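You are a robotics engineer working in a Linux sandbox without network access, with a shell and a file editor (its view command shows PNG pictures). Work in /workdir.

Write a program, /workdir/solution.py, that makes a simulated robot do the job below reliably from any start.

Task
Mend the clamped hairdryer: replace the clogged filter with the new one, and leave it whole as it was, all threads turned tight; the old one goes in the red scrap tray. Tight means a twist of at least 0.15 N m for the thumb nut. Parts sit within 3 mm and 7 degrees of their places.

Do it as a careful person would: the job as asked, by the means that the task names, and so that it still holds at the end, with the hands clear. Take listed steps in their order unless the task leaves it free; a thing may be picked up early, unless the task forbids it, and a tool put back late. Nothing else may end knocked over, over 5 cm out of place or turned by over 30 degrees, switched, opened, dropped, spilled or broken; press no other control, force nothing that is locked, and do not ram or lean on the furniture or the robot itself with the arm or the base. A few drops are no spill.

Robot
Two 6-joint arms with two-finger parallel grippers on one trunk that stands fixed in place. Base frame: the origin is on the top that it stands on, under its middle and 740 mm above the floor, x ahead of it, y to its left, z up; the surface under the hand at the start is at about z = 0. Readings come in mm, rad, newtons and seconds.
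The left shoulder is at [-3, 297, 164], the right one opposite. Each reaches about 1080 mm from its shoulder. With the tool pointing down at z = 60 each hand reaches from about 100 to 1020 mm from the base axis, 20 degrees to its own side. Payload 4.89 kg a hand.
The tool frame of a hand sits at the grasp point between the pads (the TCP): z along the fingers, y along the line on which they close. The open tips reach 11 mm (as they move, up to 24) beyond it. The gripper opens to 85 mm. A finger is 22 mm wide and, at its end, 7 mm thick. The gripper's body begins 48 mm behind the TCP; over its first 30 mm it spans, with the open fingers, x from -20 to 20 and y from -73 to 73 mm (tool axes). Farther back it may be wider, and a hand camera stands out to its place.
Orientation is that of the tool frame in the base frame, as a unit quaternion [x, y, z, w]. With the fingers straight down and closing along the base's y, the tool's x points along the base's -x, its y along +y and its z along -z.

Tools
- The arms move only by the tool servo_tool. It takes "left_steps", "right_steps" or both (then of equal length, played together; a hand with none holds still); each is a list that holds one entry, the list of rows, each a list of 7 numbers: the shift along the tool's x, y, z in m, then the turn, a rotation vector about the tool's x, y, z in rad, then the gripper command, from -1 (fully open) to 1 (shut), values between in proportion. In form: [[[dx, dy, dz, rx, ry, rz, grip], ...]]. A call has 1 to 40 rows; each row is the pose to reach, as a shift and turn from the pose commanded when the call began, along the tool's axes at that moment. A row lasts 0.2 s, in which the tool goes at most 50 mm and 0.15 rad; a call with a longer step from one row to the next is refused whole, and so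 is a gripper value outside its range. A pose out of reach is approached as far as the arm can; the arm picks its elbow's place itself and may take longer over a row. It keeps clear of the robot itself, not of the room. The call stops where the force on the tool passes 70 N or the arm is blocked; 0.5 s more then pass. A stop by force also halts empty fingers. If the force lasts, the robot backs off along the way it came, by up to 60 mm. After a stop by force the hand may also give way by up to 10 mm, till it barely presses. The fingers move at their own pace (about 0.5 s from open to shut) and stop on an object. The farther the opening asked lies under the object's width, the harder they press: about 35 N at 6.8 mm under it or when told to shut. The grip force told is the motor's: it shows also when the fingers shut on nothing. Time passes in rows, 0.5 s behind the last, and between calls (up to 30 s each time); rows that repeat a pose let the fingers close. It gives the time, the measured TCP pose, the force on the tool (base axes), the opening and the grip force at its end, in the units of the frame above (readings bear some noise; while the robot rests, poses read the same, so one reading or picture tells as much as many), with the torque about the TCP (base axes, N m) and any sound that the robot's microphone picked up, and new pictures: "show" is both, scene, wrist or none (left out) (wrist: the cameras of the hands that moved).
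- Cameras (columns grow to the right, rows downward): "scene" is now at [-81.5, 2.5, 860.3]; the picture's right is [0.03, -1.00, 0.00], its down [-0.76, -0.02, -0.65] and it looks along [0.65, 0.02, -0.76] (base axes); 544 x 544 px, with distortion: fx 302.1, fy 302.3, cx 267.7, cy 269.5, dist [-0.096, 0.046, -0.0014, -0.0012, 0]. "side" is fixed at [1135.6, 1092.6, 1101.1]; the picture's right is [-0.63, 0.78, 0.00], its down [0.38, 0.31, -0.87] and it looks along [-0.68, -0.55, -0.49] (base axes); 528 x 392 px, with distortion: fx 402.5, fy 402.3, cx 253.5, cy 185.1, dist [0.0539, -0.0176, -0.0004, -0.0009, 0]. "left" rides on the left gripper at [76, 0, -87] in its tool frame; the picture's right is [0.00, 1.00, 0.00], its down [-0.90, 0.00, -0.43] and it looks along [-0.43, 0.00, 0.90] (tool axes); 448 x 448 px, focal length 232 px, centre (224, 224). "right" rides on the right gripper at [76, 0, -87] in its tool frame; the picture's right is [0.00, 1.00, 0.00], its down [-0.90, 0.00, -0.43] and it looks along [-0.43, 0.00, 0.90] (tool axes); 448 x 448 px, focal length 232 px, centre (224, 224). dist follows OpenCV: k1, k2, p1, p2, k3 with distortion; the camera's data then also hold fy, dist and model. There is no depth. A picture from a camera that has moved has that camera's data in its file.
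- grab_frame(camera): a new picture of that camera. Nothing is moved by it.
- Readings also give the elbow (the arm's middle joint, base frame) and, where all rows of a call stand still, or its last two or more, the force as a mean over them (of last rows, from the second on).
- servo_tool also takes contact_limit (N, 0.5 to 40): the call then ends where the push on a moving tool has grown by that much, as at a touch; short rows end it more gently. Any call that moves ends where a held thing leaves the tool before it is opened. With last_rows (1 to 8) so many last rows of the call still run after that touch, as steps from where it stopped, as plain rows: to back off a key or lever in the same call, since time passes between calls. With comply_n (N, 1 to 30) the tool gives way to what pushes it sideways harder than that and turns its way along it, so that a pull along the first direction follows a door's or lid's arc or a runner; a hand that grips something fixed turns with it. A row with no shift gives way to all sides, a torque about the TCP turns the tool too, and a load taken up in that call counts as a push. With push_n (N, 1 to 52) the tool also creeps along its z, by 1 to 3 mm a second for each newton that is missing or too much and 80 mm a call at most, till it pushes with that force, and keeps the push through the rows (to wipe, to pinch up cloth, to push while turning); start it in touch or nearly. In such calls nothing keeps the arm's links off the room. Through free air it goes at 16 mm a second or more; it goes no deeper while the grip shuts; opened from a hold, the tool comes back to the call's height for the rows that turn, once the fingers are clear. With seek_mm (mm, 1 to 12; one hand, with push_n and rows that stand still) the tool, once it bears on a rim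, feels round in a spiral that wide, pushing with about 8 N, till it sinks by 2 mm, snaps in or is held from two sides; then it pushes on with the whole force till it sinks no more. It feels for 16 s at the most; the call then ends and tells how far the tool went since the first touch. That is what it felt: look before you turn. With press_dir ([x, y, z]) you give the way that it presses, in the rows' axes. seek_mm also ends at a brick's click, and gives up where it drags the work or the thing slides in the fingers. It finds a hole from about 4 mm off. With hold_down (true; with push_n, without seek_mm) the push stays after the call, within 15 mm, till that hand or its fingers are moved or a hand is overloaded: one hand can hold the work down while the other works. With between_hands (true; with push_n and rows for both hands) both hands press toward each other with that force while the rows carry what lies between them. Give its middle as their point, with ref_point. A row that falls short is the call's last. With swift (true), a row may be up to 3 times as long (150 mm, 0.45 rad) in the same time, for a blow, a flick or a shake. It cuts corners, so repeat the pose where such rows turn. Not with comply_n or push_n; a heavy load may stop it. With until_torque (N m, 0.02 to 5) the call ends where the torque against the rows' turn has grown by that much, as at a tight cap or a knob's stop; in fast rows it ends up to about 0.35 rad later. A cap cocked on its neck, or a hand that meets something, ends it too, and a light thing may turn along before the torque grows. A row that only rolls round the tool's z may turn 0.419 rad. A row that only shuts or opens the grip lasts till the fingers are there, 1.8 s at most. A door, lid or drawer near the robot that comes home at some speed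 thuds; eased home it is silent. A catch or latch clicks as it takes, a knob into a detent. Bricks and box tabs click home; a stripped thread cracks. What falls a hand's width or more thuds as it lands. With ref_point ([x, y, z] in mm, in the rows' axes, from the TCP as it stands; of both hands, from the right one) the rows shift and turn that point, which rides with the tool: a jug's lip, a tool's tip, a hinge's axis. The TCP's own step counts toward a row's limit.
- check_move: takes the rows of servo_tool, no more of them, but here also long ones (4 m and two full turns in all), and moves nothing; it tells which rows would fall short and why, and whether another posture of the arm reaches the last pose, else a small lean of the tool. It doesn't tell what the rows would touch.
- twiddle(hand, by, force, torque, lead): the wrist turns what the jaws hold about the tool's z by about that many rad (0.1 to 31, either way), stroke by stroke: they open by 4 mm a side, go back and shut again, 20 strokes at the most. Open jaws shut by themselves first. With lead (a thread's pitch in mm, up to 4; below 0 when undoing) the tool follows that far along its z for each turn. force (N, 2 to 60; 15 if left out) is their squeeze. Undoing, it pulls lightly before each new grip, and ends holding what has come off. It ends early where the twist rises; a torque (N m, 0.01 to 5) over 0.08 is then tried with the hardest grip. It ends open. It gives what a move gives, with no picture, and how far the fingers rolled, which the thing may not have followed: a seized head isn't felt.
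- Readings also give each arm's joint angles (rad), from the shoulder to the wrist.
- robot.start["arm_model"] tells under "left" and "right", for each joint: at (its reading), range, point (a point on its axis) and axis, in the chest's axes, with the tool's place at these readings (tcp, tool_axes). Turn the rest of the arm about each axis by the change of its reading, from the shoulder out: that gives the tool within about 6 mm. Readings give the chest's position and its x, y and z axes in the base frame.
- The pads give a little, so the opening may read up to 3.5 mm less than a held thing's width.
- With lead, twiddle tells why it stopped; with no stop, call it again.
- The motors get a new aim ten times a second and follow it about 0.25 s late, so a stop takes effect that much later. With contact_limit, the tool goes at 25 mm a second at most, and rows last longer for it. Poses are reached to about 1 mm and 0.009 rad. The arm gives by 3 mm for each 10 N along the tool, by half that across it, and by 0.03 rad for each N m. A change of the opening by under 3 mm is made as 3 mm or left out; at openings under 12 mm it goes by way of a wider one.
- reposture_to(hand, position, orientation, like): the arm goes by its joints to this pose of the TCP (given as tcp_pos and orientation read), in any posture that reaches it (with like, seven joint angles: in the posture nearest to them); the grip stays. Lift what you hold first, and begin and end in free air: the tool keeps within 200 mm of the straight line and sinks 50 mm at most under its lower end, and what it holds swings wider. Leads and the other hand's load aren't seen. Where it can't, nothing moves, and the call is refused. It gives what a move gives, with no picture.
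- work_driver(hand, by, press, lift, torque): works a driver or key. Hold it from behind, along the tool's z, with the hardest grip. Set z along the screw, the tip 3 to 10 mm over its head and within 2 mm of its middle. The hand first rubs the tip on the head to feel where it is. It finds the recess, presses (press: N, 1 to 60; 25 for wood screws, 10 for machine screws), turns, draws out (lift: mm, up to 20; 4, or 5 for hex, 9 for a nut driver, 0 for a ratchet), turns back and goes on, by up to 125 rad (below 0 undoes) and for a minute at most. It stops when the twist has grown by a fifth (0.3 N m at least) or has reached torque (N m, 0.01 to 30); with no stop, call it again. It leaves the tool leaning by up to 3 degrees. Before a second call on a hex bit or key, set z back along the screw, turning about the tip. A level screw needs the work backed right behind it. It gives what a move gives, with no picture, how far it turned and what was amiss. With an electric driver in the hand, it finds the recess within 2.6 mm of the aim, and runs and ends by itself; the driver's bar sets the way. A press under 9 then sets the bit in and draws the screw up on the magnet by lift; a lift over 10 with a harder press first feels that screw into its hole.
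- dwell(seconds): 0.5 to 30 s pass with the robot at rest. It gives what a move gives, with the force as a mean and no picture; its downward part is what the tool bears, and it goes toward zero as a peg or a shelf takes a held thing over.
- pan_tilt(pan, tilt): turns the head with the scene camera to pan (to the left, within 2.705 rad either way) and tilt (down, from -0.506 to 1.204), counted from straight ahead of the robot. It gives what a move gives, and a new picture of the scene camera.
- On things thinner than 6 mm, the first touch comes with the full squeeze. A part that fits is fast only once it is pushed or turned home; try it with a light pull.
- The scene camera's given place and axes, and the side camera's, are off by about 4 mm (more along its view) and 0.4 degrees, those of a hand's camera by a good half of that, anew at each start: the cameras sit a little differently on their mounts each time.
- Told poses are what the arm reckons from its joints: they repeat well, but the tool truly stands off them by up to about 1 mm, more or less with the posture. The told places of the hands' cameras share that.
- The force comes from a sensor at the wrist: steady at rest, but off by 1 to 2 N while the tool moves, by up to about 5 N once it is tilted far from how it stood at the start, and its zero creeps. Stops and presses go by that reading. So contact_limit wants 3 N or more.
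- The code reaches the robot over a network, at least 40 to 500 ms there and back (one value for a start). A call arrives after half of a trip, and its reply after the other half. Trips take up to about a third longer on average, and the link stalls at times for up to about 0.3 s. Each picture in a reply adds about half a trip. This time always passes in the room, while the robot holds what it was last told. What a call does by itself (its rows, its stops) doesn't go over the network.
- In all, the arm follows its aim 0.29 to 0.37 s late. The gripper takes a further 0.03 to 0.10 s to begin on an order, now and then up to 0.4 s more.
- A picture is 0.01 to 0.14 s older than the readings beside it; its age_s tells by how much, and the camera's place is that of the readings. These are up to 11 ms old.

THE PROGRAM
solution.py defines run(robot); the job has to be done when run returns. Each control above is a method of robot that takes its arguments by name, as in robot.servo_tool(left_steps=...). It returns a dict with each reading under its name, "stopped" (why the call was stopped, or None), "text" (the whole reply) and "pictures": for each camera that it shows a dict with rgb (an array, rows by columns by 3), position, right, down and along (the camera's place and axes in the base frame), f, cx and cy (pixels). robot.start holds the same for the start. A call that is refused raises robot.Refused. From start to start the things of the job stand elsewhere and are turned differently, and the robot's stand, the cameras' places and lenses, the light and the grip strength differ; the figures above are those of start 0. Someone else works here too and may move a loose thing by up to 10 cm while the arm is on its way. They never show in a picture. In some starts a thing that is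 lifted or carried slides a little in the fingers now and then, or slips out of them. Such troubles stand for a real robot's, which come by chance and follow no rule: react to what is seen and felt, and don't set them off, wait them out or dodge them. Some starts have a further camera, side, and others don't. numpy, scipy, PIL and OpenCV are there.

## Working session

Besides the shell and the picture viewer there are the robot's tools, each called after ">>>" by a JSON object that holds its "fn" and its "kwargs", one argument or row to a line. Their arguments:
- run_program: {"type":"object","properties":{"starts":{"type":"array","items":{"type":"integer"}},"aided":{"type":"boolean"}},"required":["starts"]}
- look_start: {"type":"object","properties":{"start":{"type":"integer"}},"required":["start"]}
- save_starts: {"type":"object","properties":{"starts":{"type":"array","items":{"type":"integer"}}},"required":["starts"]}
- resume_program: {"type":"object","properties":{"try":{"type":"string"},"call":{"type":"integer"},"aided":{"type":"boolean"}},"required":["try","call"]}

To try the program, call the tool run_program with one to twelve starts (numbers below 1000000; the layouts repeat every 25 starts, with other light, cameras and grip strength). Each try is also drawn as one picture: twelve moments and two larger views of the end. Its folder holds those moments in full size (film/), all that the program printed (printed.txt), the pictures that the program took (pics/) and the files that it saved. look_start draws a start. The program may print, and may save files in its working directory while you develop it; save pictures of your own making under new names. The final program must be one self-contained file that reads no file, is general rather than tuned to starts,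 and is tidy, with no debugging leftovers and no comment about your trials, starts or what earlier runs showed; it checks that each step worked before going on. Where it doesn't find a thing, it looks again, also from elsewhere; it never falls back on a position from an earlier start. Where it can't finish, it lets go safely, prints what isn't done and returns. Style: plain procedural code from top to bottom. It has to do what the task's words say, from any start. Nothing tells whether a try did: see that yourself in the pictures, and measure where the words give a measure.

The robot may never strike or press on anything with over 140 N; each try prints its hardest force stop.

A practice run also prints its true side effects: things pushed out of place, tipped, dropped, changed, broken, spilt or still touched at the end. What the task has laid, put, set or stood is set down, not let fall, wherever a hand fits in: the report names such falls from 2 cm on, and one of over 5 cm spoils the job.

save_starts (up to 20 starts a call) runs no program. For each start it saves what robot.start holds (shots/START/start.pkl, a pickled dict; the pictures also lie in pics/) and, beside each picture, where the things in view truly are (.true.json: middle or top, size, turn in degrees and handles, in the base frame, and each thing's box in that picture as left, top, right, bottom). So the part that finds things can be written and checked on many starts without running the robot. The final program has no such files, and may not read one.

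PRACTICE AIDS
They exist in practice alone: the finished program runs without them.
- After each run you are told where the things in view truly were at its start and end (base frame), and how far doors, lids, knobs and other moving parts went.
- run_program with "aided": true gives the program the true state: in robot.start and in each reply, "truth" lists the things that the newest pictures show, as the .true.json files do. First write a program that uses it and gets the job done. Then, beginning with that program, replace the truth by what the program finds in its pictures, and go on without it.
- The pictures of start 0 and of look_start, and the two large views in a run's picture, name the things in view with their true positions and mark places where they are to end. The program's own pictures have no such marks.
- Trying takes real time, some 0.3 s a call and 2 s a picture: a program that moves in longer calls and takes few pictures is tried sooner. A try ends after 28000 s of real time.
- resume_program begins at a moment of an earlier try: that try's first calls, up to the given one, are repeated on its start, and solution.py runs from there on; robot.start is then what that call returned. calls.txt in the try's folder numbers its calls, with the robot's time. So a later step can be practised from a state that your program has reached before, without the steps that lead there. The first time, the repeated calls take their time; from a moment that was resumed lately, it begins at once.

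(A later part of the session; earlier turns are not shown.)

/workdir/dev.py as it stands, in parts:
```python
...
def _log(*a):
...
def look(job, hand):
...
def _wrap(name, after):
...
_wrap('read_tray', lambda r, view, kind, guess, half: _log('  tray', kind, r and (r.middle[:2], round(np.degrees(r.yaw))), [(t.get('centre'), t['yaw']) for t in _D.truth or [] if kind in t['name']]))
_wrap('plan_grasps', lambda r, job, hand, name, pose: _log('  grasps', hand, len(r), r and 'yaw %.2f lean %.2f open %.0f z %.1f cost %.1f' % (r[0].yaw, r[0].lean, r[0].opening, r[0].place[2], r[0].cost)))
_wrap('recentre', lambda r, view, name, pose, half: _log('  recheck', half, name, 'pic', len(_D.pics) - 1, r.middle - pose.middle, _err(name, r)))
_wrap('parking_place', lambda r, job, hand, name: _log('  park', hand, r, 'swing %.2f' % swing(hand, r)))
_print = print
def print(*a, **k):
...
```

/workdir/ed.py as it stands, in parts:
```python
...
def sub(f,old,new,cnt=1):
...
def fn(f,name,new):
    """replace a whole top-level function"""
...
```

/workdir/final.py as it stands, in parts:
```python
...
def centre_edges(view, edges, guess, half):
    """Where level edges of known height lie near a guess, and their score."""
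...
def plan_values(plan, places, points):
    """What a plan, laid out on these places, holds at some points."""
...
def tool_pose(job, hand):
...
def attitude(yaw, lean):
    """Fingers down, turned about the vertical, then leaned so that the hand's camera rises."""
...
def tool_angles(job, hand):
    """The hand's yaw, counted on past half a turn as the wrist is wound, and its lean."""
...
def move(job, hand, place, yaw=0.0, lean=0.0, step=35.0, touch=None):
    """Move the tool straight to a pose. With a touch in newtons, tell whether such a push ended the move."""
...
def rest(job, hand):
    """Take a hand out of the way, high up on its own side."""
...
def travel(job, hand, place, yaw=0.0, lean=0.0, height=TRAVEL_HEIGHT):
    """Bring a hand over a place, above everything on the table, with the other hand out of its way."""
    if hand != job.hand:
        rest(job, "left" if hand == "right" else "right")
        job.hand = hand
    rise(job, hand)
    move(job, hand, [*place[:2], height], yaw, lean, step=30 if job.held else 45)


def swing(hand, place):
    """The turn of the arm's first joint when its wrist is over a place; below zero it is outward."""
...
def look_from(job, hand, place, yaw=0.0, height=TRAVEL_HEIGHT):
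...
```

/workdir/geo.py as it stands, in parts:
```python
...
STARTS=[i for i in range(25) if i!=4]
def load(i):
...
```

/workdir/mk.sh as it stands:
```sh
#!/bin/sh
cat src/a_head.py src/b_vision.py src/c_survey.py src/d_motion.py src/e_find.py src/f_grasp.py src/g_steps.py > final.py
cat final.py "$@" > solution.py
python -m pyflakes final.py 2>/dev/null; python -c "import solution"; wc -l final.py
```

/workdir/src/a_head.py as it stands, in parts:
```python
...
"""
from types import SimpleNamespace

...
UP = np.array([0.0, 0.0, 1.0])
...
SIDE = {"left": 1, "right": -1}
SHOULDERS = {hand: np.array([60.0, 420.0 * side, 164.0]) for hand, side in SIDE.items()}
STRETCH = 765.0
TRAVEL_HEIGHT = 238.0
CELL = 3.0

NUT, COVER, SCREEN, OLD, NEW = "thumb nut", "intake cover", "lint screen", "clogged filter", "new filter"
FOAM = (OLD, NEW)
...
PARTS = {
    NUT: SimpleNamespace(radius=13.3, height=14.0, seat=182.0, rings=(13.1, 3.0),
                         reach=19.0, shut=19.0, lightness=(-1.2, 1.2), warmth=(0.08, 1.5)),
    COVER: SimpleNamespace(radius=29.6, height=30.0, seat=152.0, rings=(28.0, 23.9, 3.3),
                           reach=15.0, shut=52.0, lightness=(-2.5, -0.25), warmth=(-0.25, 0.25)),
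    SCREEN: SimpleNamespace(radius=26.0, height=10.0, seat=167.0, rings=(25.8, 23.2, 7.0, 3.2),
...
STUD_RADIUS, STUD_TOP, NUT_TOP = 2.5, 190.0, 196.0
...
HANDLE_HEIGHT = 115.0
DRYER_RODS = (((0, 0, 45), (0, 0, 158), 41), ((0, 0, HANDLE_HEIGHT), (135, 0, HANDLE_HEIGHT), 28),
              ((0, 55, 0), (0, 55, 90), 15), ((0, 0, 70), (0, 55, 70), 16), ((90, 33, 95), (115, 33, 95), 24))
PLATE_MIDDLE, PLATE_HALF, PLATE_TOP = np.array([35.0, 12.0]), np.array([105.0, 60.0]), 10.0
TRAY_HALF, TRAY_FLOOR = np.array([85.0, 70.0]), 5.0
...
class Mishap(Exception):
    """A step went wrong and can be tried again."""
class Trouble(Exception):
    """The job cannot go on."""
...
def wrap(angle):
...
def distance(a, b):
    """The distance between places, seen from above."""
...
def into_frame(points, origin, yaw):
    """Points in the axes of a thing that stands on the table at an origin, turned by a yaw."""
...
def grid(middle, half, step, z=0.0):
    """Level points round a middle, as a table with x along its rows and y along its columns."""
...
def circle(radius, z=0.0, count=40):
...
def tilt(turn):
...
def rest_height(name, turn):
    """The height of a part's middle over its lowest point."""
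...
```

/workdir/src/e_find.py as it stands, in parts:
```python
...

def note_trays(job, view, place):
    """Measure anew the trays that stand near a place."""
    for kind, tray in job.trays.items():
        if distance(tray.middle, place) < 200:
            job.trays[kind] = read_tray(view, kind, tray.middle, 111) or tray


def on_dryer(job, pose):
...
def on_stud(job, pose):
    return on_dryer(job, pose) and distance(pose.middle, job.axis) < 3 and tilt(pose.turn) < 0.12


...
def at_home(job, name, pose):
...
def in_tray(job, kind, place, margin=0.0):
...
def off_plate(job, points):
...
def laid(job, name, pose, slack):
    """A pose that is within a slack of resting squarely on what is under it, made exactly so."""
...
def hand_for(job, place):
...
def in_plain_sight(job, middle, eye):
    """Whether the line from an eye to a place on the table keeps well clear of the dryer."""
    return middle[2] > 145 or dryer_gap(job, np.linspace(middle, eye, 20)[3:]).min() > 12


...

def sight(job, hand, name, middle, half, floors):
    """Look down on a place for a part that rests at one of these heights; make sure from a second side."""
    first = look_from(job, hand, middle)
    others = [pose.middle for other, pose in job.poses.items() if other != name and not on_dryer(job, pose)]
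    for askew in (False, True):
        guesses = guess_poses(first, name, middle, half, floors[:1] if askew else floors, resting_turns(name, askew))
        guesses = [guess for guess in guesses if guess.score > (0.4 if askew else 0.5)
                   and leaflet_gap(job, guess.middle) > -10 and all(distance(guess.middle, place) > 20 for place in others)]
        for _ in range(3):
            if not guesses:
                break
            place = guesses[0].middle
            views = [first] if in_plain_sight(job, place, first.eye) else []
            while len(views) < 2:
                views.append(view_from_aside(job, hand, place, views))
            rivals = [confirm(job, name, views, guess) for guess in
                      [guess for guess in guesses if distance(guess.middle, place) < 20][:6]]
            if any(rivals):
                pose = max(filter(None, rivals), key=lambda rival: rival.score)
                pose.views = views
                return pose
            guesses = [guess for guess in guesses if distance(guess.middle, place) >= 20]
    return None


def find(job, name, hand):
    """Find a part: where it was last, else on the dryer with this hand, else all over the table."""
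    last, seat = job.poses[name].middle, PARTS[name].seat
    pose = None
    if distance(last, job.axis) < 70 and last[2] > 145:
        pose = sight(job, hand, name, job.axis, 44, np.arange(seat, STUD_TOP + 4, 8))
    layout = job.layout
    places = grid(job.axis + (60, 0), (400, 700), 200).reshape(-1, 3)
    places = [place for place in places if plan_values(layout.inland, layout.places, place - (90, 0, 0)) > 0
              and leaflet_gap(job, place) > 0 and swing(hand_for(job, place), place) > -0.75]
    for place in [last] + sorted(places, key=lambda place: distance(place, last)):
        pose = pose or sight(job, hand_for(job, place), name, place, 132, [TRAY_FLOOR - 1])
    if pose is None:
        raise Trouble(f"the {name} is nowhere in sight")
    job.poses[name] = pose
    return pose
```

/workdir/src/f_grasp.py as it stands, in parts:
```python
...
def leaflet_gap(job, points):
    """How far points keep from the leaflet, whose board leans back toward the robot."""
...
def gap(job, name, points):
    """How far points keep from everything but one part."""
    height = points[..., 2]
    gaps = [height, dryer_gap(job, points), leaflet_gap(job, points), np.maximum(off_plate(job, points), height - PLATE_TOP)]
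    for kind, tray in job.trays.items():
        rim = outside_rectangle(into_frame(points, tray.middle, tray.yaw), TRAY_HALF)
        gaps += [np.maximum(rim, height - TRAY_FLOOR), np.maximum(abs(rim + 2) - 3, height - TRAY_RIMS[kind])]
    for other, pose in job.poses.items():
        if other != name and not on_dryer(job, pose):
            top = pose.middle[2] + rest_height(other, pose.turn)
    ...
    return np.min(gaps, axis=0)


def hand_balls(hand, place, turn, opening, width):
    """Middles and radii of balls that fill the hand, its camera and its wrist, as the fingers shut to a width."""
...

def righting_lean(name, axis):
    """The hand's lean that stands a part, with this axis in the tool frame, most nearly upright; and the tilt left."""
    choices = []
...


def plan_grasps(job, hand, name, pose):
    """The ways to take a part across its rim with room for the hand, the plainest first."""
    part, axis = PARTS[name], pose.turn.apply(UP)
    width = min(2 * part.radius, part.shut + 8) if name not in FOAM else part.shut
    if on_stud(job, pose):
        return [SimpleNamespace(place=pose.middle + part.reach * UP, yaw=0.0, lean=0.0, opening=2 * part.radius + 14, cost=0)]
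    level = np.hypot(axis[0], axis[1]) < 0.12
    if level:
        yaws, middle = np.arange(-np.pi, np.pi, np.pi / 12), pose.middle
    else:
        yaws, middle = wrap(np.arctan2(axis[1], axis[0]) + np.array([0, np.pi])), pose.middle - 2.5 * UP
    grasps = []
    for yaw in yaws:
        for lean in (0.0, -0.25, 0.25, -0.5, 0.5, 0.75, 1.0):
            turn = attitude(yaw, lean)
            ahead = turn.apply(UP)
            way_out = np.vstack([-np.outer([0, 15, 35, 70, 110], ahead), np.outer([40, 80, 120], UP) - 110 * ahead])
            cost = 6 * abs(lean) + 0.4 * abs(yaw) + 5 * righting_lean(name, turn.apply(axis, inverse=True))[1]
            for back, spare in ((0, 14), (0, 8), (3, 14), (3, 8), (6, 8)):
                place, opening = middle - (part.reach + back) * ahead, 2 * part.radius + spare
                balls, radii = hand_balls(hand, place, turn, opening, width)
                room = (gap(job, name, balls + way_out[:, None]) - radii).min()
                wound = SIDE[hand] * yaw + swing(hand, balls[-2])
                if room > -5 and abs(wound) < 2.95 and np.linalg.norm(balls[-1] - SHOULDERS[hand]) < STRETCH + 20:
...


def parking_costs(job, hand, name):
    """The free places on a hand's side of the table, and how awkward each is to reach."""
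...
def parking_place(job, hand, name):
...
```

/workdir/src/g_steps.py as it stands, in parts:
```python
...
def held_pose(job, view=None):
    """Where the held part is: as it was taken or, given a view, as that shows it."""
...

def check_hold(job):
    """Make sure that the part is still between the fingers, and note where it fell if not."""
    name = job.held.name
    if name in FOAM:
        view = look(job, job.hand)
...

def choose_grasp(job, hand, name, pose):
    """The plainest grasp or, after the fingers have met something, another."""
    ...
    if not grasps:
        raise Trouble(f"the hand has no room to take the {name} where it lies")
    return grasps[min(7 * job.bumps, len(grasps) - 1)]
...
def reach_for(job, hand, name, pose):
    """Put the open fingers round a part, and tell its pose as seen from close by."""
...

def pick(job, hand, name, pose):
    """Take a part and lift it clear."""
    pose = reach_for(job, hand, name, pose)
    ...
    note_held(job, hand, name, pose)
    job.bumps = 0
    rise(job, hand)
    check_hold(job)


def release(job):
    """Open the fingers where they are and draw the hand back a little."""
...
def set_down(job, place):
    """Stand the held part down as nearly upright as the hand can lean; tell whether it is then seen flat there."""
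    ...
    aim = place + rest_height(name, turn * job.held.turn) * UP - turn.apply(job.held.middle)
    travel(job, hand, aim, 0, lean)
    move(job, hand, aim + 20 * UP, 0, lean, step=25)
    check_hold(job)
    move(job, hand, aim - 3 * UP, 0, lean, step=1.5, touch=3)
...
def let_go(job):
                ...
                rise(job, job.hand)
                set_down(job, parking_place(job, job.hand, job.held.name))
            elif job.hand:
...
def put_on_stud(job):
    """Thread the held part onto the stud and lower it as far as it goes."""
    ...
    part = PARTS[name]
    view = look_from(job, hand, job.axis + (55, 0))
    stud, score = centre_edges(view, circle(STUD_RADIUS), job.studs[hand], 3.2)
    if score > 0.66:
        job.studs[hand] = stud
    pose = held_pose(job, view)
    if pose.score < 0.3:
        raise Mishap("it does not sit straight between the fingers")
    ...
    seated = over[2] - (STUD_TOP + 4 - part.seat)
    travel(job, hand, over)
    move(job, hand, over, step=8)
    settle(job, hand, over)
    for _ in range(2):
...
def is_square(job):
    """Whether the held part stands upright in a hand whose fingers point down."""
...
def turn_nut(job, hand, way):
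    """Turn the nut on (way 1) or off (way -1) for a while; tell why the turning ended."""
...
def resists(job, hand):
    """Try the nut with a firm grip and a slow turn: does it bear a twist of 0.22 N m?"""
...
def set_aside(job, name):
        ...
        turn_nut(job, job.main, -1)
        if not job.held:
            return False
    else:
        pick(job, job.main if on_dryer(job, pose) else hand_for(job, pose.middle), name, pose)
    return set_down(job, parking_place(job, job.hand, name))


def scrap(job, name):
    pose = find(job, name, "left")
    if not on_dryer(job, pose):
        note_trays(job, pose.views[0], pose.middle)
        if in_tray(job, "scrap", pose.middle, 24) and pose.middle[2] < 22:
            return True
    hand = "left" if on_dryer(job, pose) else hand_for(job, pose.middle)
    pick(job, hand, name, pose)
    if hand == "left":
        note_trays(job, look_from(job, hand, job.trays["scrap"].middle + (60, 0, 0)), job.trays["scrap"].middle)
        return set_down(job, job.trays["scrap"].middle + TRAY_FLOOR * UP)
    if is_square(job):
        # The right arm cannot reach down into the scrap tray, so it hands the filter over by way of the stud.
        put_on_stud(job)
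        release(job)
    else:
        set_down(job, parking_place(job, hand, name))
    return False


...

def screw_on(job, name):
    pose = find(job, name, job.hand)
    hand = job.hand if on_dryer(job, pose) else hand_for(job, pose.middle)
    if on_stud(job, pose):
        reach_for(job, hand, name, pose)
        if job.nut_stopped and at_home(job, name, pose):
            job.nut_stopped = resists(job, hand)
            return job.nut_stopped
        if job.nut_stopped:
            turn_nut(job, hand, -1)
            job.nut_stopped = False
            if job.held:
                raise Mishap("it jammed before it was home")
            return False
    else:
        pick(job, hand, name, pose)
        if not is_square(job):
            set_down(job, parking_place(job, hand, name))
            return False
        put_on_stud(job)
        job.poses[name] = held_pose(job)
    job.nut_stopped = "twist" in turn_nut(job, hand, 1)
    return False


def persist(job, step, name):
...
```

```bash
cd /workdir && python t5.py
```

```text
0 l -0.29 0.47 30 [-104   -1] -1 ; 1 l -0.08 0.39 28 [-99  -8] 0 ; 2 r -0.33 0.11 30 [ 186 -346] 176 ; 3 r -0.10 0.30 31 [ 139 -234] 194 ; 5 r -0.27 0.14 25 [-101  -26] -2 ; 6 r -0.21 -0.02 32 [ 208 -229] -58 ; 7 l -0.26 0.20 26 [ 230 -224] -13 ; 8 r -0.32 0.01 21 [ 215 -151] -82 ; 9 l -0.28 0.29 31 [-103   -1] -1 ; 10 l -0.13 0.43 35 [-95   0] -1 ; 11 l -0.19 0.45 24 [ 170 -223] -66 ; 12 r -0.20 0.27 28 [-114    4] 1 ; 13 l -0.19 0.37 43 [ 160 -226] 104 ; 14 r -0.22 -0.09 23 [-101    9] -1 ; 15 r -0.31 -0.09 19 [-107    6] -1 ; 16 r -0.07 0.01 12 [-107    2] -1 ; 17 l -0.14 0.48 24 [-111   84] 0 ; 18 r -0.18 0.35 27 [-106    9] 0 ; 19 r -0.08 0.01 19 [ 191 -141] -70 ; 20 r -0.23 0.23 18 [-110  -18] 0 ; 21 r -0.31 0.28 44 [-100   26] -1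 ; 22 r -0.32 0.06 22 [-113    1] 0 ; 23 r -0.26 0.28 32 [ 147 -388] 173 ; 24 r -0.35 0.21 34 [ 189 -270] 247 ; 
```

View /workdir/v/a.png

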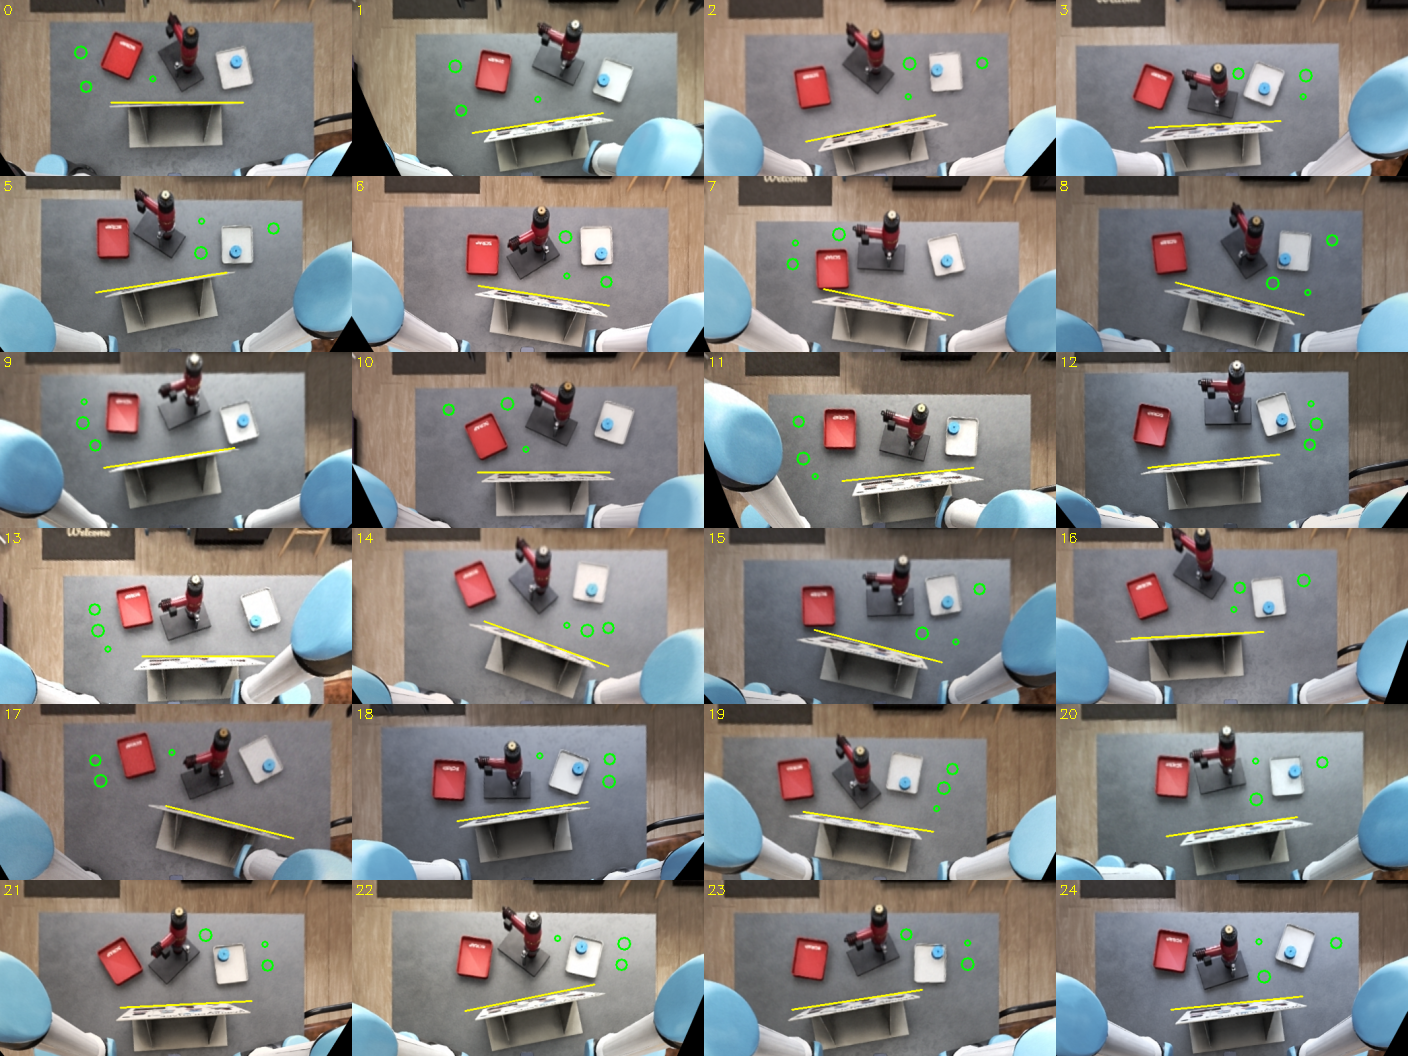

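```bash
cd /workdir && grep -c "CARRY_HEIGHT" src/*.py; cat > e2.py <<'EOF'
from ed import *
sub('a_head','''TRAVEL_HEIGHT = 238.0
''','''TRAVEL_HEIGHT, CARRY_HEIGHT = 238.0, 78.0
''')
sub('a_head','''DRYER_RODS = (((0, 0, 45), (0, 0, 158), 41), ((0, 0, HANDLE_HEIGHT), (135, 0, HANDLE_HEIGHT), 28),
''','''DRYER_RODS = (((0, 0, 45), (0, 0, 180), 41), ((0, 0, HANDLE_HEIGHT), (135, 0, HANDLE_HEIGHT), 28),
''')
sub('e_find','distance(pose.middle, job.axis) < 3 and tilt(pose.turn) < 0.12','distance(pose.middle, job.axis) < 3 and tilt(pose.turn) < 0.25')
fn('f_grasp','dryer_gap','''
def dryer_gap(job, points, top=NUT_TOP):
    """How far points keep from the dryer, built up to a height, and from its stud and clamp."""
    local = into_frame(points, job.axis, job.handle)
    gaps = []
    for start, end, radius in DRYER_RODS:
        way = np.subtract(end, start)
        share = np.clip((local - start) @ way / (way @ way), 0, 1)
        gaps.append(np.linalg.norm(local - start - share[..., None] * way, axis=-1) - radius)
    stud = np.maximum(distance(points, job.axis) - STUD_RADIUS, points[..., 2] - STUD_TOP)
    return np.minimum(np.maximum(np.min(gaps, axis=0), points[..., 2] - top), stud)
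''')
sub('f_grasp','''    gaps = [height, dryer_gap(job, points), leaflet_gap(job, points), np.maximum(off_plate(job, points), height - PLATE_TOP)]
''','''    gaps = [height, dryer_gap(job, points, PARTS[name].seat if on_dryer(job, job.poses[name]) else NUT_TOP),
            leaflet_gap(job, points), np.maximum(off_plate(job, points), height - PLATE_TOP)]
''')
sub('f_grasp','''def righting_lean(''','''def passes_low(job, place, turn):
    """Whether the hand and its part have room over a place at every height down to the carrying height."""
    name = job.held.name
    width, place = 2 * PARTS[name].radius, np.array([*place[:2], CARRY_HEIGHT])
    balls, radii = hand_balls(job.hand, place, turn, width, width)
    balls = np.vstack([balls, place + turn.apply([[-20, 0, 17], [20, 0, 17]])])
    column = np.outer(np.arange(0, TRAVEL_HEIGHT - CARRY_HEIGHT, 20), UP)
    return (gap(job, name, balls + column[:, None]) - np.append(radii, [10, 10])).min() > 18


def righting_lean(''')
fn('d_motion','rise','''
def rise(job, hand, height=TRAVEL_HEIGHT):
    """Draw the hand back along its fingers, then straight up to a height."""
    place, turn = tool_pose(job, hand)
    yaw, lean = tool_angles(job, hand)
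    if place[2] > height - 2:
        return
    if abs(lean) > 0.1:
        place = place - 110 * turn.apply(UP)
        move(job, hand, place, yaw, lean, step=15)
    if place[2] < height - 2:
        move(job, hand, [*place[:2], height], yaw, lean, step=6 if job.held else 25)
''')
sub('d_motion','step=30 if job.held else 45)','step=45)')
sub('g_steps','''def pick(job, hand, name, pose):
''','''def clearing_height(job):
    """The height of the TCP at which the held part passes over the stud."""
    name = job.held.name
    return STUD_TOP + 11 + PARTS[name].reach + rest_height(name, held_pose(job).turn)


def lift(job):
    """Raise the held part off the stud or the table."""
    on_top = distance(held_pose(job).middle, job.axis) < 70 and held_pose(job).middle[2] > 145
    rise(job, job.hand, clearing_height(job) if on_top else CARRY_HEIGHT)
    check_hold(job)


def carry(job, aim, lean=0.0):
    """Bring the lifted part over a place, low over the table and high only where something is in the way."""
    hand = job.hand
    start, angles = tool_pose(job, hand)[0], np.array(tool_angles(job, hand))
    way = np.linspace(start[:2], aim[:2], 40)
    low = np.array([passes_low(job, point, attitude(0, lean)) for point in way])
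    low[0] = all(passes_low(job, start, attitude(*between)) for between in np.linspace(angles, (0, lean), 9))
    square = abs(angles[1]) + abs(lean) < 0.1
    high = clearing_height(job) if square else TRAVEL_HEIGHT + 20
    corners = [(way[0], CARRY_HEIGHT if low[0] else high), (way[-1], CARRY_HEIGHT if low[-1] else high)]
    if not low.all():
        first, last = np.flatnonzero(~low)[[0, -1]]
        up = [(way[first - 1], CARRY_HEIGHT), (way[first - 1], high)] if low[0] else []
        down = [(way[last + 1], high), (way[last + 1], CARRY_HEIGHT)] if low[-1] else []
        corners[1:1] = up + down
    if not low[0] and start[2] < high - 2:
        move(job, hand, [*start[:2], high], *angles, step=30)
    for point, height in corners:
        place, turn = tool_pose(job, hand)
        if np.linalg.norm(place - [*point, height]) > 3 or (turn.inv() * attitude(0, lean)).magnitude() > 0.05:
            move(job, hand, [*point, height], 0, lean, step=30)


def pick(job, hand, name, pose):
''')
sub('g_steps','''    job.bumps = 0
    rise(job, hand)
    check_hold(job)
''','''    job.bumps = 0
    lift(job)
''')
sub('g_steps','''    travel(job, hand, aim, 0, lean)
    move(job, hand, aim + 20 * UP, 0, lean, step=25)
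''','''    carry(job, aim, lean)
    move(job, hand, aim + 20 * UP, 0, lean, step=20)
''')
sub('g_steps','''                check_hold(job)
                rise(job, job.hand)
''','''                lift(job)
''')
sub('g_steps','''    view = look_from(job, hand, job.axis + (55, 0))
    stud, score = centre_edges(view, circle(STUD_RADIUS), job.studs[hand], 3.2)
    if score > 0.66:
        job.studs[hand] = stud
    pose = held_pose(job, view)
''','''    carry(job, job.studs[hand] - (held_pose(job).middle - tool_pose(job, hand)[0]))
    pose = held_pose(job, look(job, hand))
''')
sub('g_steps','''    travel(job, hand, over)
    move(job, hand, over, step=8)
''','''    move(job, hand, over, step=8)
''')
sub('e_find','''def note_trays(''','''def note_stud(job, hand):
    """Measure anew where the tip of the stud stands for this hand, as the dryer gives a little in its clamp."""
    view = look_from(job, hand, job.axis + (55, 0))
    stud, score = centre_edges(view, circle(STUD_RADIUS), job.studs[hand], 3.2)
    if score > 0.66:
        job.studs[hand] = stud


def note_trays(''')
sub('g_steps','''        if not job.held:
            return False
    else:
        pick(job, job.main if on_dryer(job, pose) else hand_for(job, pose.middle), name, pose)
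''','''        if not job.held:
            return False
        lift(job)
    else:
        pick(job, taking_hand(job, name, pose, job.main), name, pose)
''')
sub('g_steps','''def choose_grasp(''','''def taking_hand(job, name, pose, over_dryer):
    """The given hand for a part on the dryer; else the hand on the part's side, unless only the other has room."""
    if on_dryer(job, pose):
        return over_dryer
    near, pose = hand_for(job, pose.middle), laid(job, name, pose, 0.22)
    return near if plan_grasps(job, near, name, pose) else OTHER[near]


def choose_grasp(''')
sub('g_steps','''        raise Trouble(f"the hand has no room to take the {name} where it lies")''','''        raise Mishap("the hand has no room to take it where it lies")''')
sub('a_head','''SHOULDERS =''','''OTHER = {"left": "right", "right": "left"}
SHOULDERS =''')
sub('d_motion','''rest(job, "left" if hand == "right" else "right")''','rest(job, OTHER[hand])')
fn('g_steps','scrap','''
def scrap(job, name):
    pose = find(job, name, "left")
    tray = job.trays["scrap"].middle
    note_trays(job, look_from(job, "left", tray + (60, 0, 0)), tray)
    if in_tray(job, "scrap", pose.middle, 24) and pose.middle[2] < 22:
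        return True
    hand = taking_hand(job, name, pose, "left")
    pick(job, hand, name, pose)
    if hand == "left":
        set_down(job, job.trays["scrap"].middle + TRAY_FLOOR * UP)
    elif is_square(job):
        # The right arm cannot reach down into the scrap tray, so it hands the filter over by way of the stud.
        put_on_stud(job)
        release(job)
    else:
        set_down(job, parking_place(job, hand, name))
    return False
''')
fn('g_steps','fit','''
def mount(job, name, pose):
    """Take a part and lower it over the stud; one that lay askew is set down upright instead."""
    hand = taking_hand(job, name, pose, job.hand)
    note_stud(job, hand)
    pick(job, hand, name, pose)
    if is_square(job):
        put_on_stud(job)
    else:
        set_down(job, parking_place(job, hand, name))


def fit(job, name):
    pose = find(job, name, job.hand)
    if at_home(job, name, pose):
        return True
    mount(job, name, pose)
    if job.held:
        release(job)
    return False
''')
fn('g_steps','screw_on','''
def screw_on(job, name):
    pose = find(job, name, job.hand)
    if on_stud(job, pose):
        reach_for(job, job.hand, name, pose)
        if job.nut_stopped and at_home(job, name, pose):
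            job.nut_stopped = resists(job, job.hand)
            return job.nut_stopped
        if job.nut_stopped:
            turn_nut(job, job.hand, -1)
            job.nut_stopped = False
            if job.held:
                raise Mishap("it jammed before it was home")
            return False
    else:
        mount(job, name, pose)
        if not job.held:
            return False
        job.poses[name] = held_pose(job)
    job.nut_stopped = "twist" in turn_nut(job, job.hand, 1)
    return False
''')
EOF
python e2.py && ./mk.sh dev.py
```

```text
src/a_head.py:0
src/b_vision.py:0
src/c_survey.py:0
src/d_motion.py:0
src/e_find.py:0
src/f_grasp.py:0
src/g_steps.py:0
1271 final.py
```

```bash
cd /workdir && cat > e3.py <<'EOF'
from ed import *
sub('a_head','''CELL = 3.0
''','''CELL = 3.0
YAWS = sorted(np.arange(-12, 12) * np.pi / 12, key=abs)
''')
sub('f_grasp','''def passes_low(''','''def hand_room(job, hand, name, place, yaw, lean, opening, width):
    """How far the hand keeps from other things in a pose and on its way out; far below zero if out of reach."""
    turn = attitude(yaw, lean)
    ahead = turn.apply(UP)
    way_out = np.vstack([-np.outer([0, 15, 35, 70, 110], ahead), np.outer([40, 80, 120], UP) - 110 * ahead])
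    balls, radii = hand_balls(hand, place, turn, opening, width)
    wound = SIDE[hand] * yaw + swing(hand, balls[-2])
    if abs(wound) > 2.95 or np.linalg.norm(balls[-1] - SHOULDERS[hand]) > STRETCH + 20:
        return -np.inf
    return (gap(job, name, balls + way_out[:, None]) - radii).min()


def passes_low(''')
fn('f_grasp','plan_grasps','''
def plan_grasps(job, hand, name, pose):
    """The ways to take a part across its rim with room for the hand, the plainest first."""
    part, axis = PARTS[name], pose.turn.apply(UP)
    if on_stud(job, pose):
        return [SimpleNamespace(place=pose.middle + part.reach * UP, yaw=0.0, lean=0.0, opening=2 * part.radius + 14)]
    width = part.shut if name in FOAM else 2 * part.radius
    if np.hypot(axis[0], axis[1]) < 0.12:
        yaws, middle = YAWS, pose.middle
    else:
        yaws, middle = wrap(np.arctan2(axis[1], axis[0]) + np.array([0, np.pi])), pose.middle - 2.5 * UP
    grasps = []
    for yaw, lean in product(yaws, (0.0, -0.25, 0.25, -0.5, 0.5, 0.75, 1.0)):
        turn = attitude(yaw, lean)
        cost = 6 * abs(lean) + 0.4 * abs(yaw) + 10 * righting_lean(name, turn.apply(axis, inverse=True))[1]
        for back, spare in ((0, 14), (0, 8), (3, 14), (3, 8), (6, 8)):
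            place, opening = middle - (part.reach + back) * turn.apply(UP), 2 * part.radius + spare
            room = hand_room(job, hand, name, place, yaw, lean, opening, width)
            if room > -5:
                grasps.append(SimpleNamespace(place=place, yaw=yaw, lean=lean, opening=opening,
                                              cost=cost + 0.4 * back - 0.1 * spare + 5 * max(0, 1 - room)))
    return sorted(grasps, key=lambda grasp: grasp.cost)
''')
sub('a_head','''from types import''','''from itertools import product
from types import''')
fn('f_grasp','parking_place','')
fn('g_steps','set_down','''
def standing_aim(job, place, yaw, lean):
    """Where the TCP is when the held part touches down on a place."""
    turn = attitude(yaw, lean)
    return place + rest_height(job.held.name, turn * job.held.turn) * UP - turn.apply(job.held.middle)


def set_down(job, place, yaw=0.0, lean=0.0):
    aim = standing_aim(job, place, yaw, lean)
    carry(job, aim, yaw, lean)
    move(job, job.hand, aim + 20 * UP, yaw, lean, step=20)
    check_hold(job)
    move(job, job.hand, aim - 3 * UP, yaw, lean, step=1.5, touch=3)
    release(job)


def park(job):
    """Stand the held part on a free place, as nearly upright as the hand can lean."""
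    name, hand = job.held.name, job.hand
    lean, _ = righting_lean(name, job.held.turn.apply(UP))
    width = 2 * PARTS[name].radius
    places, costs = parking_costs(job, hand, name)
    for place, yaw in product(places[costs.argsort()][::40], YAWS):
        if hand_room(job, hand, name, standing_aim(job, place, yaw, lean), yaw, lean, width + 12, width) > -3:
            return set_down(job, place, yaw, lean)
    raise Trouble(f"there is no free place for the {name}")
''')
fn('g_steps','carry','''
def carry(job, aim, yaw=0.0, lean=0.0):
    """Bring the lifted part over a place, low over the table and high only where something is in the way."""
    hand = job.hand
    start, angles = tool_pose(job, hand)[0], tool_angles(job, hand)
    way = np.linspace(start[:2], aim[:2], 40)
    low = np.array([passes_low(job, point, attitude(yaw, lean)) for point in way])
    low[0] = all(passes_low(job, start, attitude(*between)) for between in np.linspace(angles, (yaw, lean), 9))
    high = clearing_height(job) if abs(angles[1]) + abs(lean) < 0.1 else TRAVEL_HEIGHT + 20
    corners = [(way[0], CARRY_HEIGHT if low[0] else high), (way[-1], CARRY_HEIGHT if low[-1] else high)]
    if not low.all():
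        first, last = np.flatnonzero(~low)[[0, -1]]
        up = [(way[first - 1], CARRY_HEIGHT), (way[first - 1], high)] if low[0] else []
        down = [(way[last + 1], high), (way[last + 1], CARRY_HEIGHT)] if low[-1] else []
        corners[1:1] = up + down
    if not low[0] and start[2] < high - 2:
        move(job, hand, [*start[:2], high], *angles, step=30)
    for point, height in corners:
        place, turn = tool_pose(job, hand)
        if np.linalg.norm(place - [*point, height]) > 3 or (turn.inv() * attitude(yaw, lean)).magnitude() > 0.05:
            move(job, hand, [*point, height], yaw, lean, step=30)
''')
sub('g_steps','''                set_down(job, parking_place(job, job.hand, job.held.name))''','''                park(job)''')
sub('g_steps','''    return set_down(job, parking_place(job, job.hand, name))''','''    park(job)
    return False''')
sub('g_steps','''    if hand == "left":
        set_down(job, job.trays["scrap"].middle + TRAY_FLOOR * UP)
    elif is_square(job):
        # The right arm cannot reach down into the scrap tray, so it hands the filter over by way of the stud.
        put_on_stud(job)
        release(job)
    else:
        set_down(job, parking_place(job, hand, name))
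''','''    if not is_square(job):
        park(job)
    elif hand == "left":
        set_down(job, job.trays["scrap"].middle + TRAY_FLOOR * UP)
    else:
        # The right arm cannot reach down into the scrap tray, so it hands the filter over by way of the stud.
        put_on_stud(job)
        release(job)
''')
sub('g_steps','''set_down(job, parking_place(job, hand, name))''','park(job)',0)
fn('e_find','find','''
def find(job, name, hand):
    """Find a part: where it was last, then all over the table. On the dryer it is looked for with this hand."""
    last, layout = job.poses[name].middle, job.layout
    places = grid(job.axis + (60, 0), (400, 700), 200).reshape(-1, 3)
    places = [place for place in places if plan_values(layout.inland, layout.places, place - (90, 0, 0)) > 0
              and leaflet_gap(job, place) > 0 and swing(hand_for(job, place), place) > -0.75]
    searches = [(hand_for(job, place), place, 132, [TRAY_FLOOR - 1])
                for place in [last] + sorted(places, key=lambda place: distance(place, last))]
    searches.insert(0 if distance(last, job.axis) < 70 and last[2] > 145 else 1,
                    (hand, job.axis, 44, np.arange(PARTS[name].seat, STUD_TOP + 4, 8)))
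    for search in searches:
        pose = sight(job, name, *search)
        if pose:
            job.poses[name] = pose
            return pose
    raise Trouble(f"the {name} is nowhere in sight")
''')
sub('e_find','def sight(job, hand, name, middle','def sight(job, name, hand, middle')
sub('dev.py',"""_wrap('parking_place', lambda r, job, hand, name: _log('  park', hand, r, 'swing %.2f' % swing(hand, r)))""",
"""_wrap('set_down', lambda r, job, place, yaw=0, lean=0: _log('  set down', job.hand, place, 'yaw %.2f lean %.2f' % (yaw, lean), 'swing %.2f' % swing(job.hand, place)))""")
sub('dev.py',"""'yaw %.2f lean %.2f open %.0f z %.1f cost %.1f' % (r[0].yaw, r[0].lean, r[0].opening, r[0].place[2], r[0].cost)""","""'yaw %.2f lean %.2f open %.0f z %.1f cost %.1f' % (r[0].yaw, r[0].lean, r[0].opening, r[0].place[2], getattr(r[0], 'cost', 0))""")
EOF
python e3.py
cat > stage.py <<'EOF'


# ======== staged mishaps (aided tries only): lay parts askew to exercise the recovery
_STAGE = SimpleNamespace(done=set(), force=None)
_PLANS = [{NUT: 1.0, COVER: 1.5}, {SCREEN: 1.5, NEW: 1.0, COVER: 1.0}, {NUT: 1.5, OLD: 1.5, NEW: 1.5}, {SCREEN: 1.0, COVER: 1.5, NUT: 1.0}]
_plan_grasps, _pick = plan_grasps, pick
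def plan_grasps(job, hand, name, pose):
    g = _plan_grasps(job, hand, name, pose)
    return [x for x in g if x.lean == _STAGE.force] or g if _STAGE.force is not None else g
def pick(job, hand, name, pose):
    plan = _PLANS[int(abs(job.robot.start['left_tcp_pos'][0]) * 10) % len(_PLANS)] if job.robot.start.get('truth') else {}
    if name not in plan or name in _STAGE.done or (on_dryer(job, pose) and name != OLD):
        return _pick(job, hand, name, pose)
    _STAGE.force = -0.5
    try: _pick(job, hand, name, pose)
    finally: _STAGE.force = None
    _STAGE.done.add(name); lean = plan[name]; w = 2 * PARTS[name].radius
    places, costs = parking_costs(job, hand, name)
    for place, yaw in product(places[costs.argsort()][::40], YAWS):
        aim = standing_aim(job, place, yaw, lean)
        if lean > 1.2: aim[2] = max(aim[2], 62)
        if hand_room(job, hand, name, aim, yaw, lean, w + 12, w) > -3: break
    else:
        _log('STAGE no place'); return
    _log('STAGE', name, lean, aim, yaw, 'tilt', np.degrees(tilt(attitude(yaw, lean) * job.held.turn)))
    carry(job, aim, yaw, lean); move(job, hand, aim, yaw, lean, step=3, touch=4); release(job)
    raise Mishap('staged')
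EOF
./mk.sh dev.py stage.py; python - <<'EOF'
from geo import load,STARTS
print([(i,int(abs(load(i)[0]['left_tcp_pos'][0])*10)%4) for i in STARTS])
EOF
```

```text
1284 final.py
[(0, 0), (1, 2), (2, 1), (3, 1), (5, 0), (6, 3), (7, 2), (8, 0), (9, 1), (10, 3), (11, 3), (12, 3), (13, 2), (14, 0), (15, 0), (16, 1), (17, 0), (18, 3), (19, 3), (20, 3), (21, 3), (22, 3), (23, 0), (24, 2)]
```

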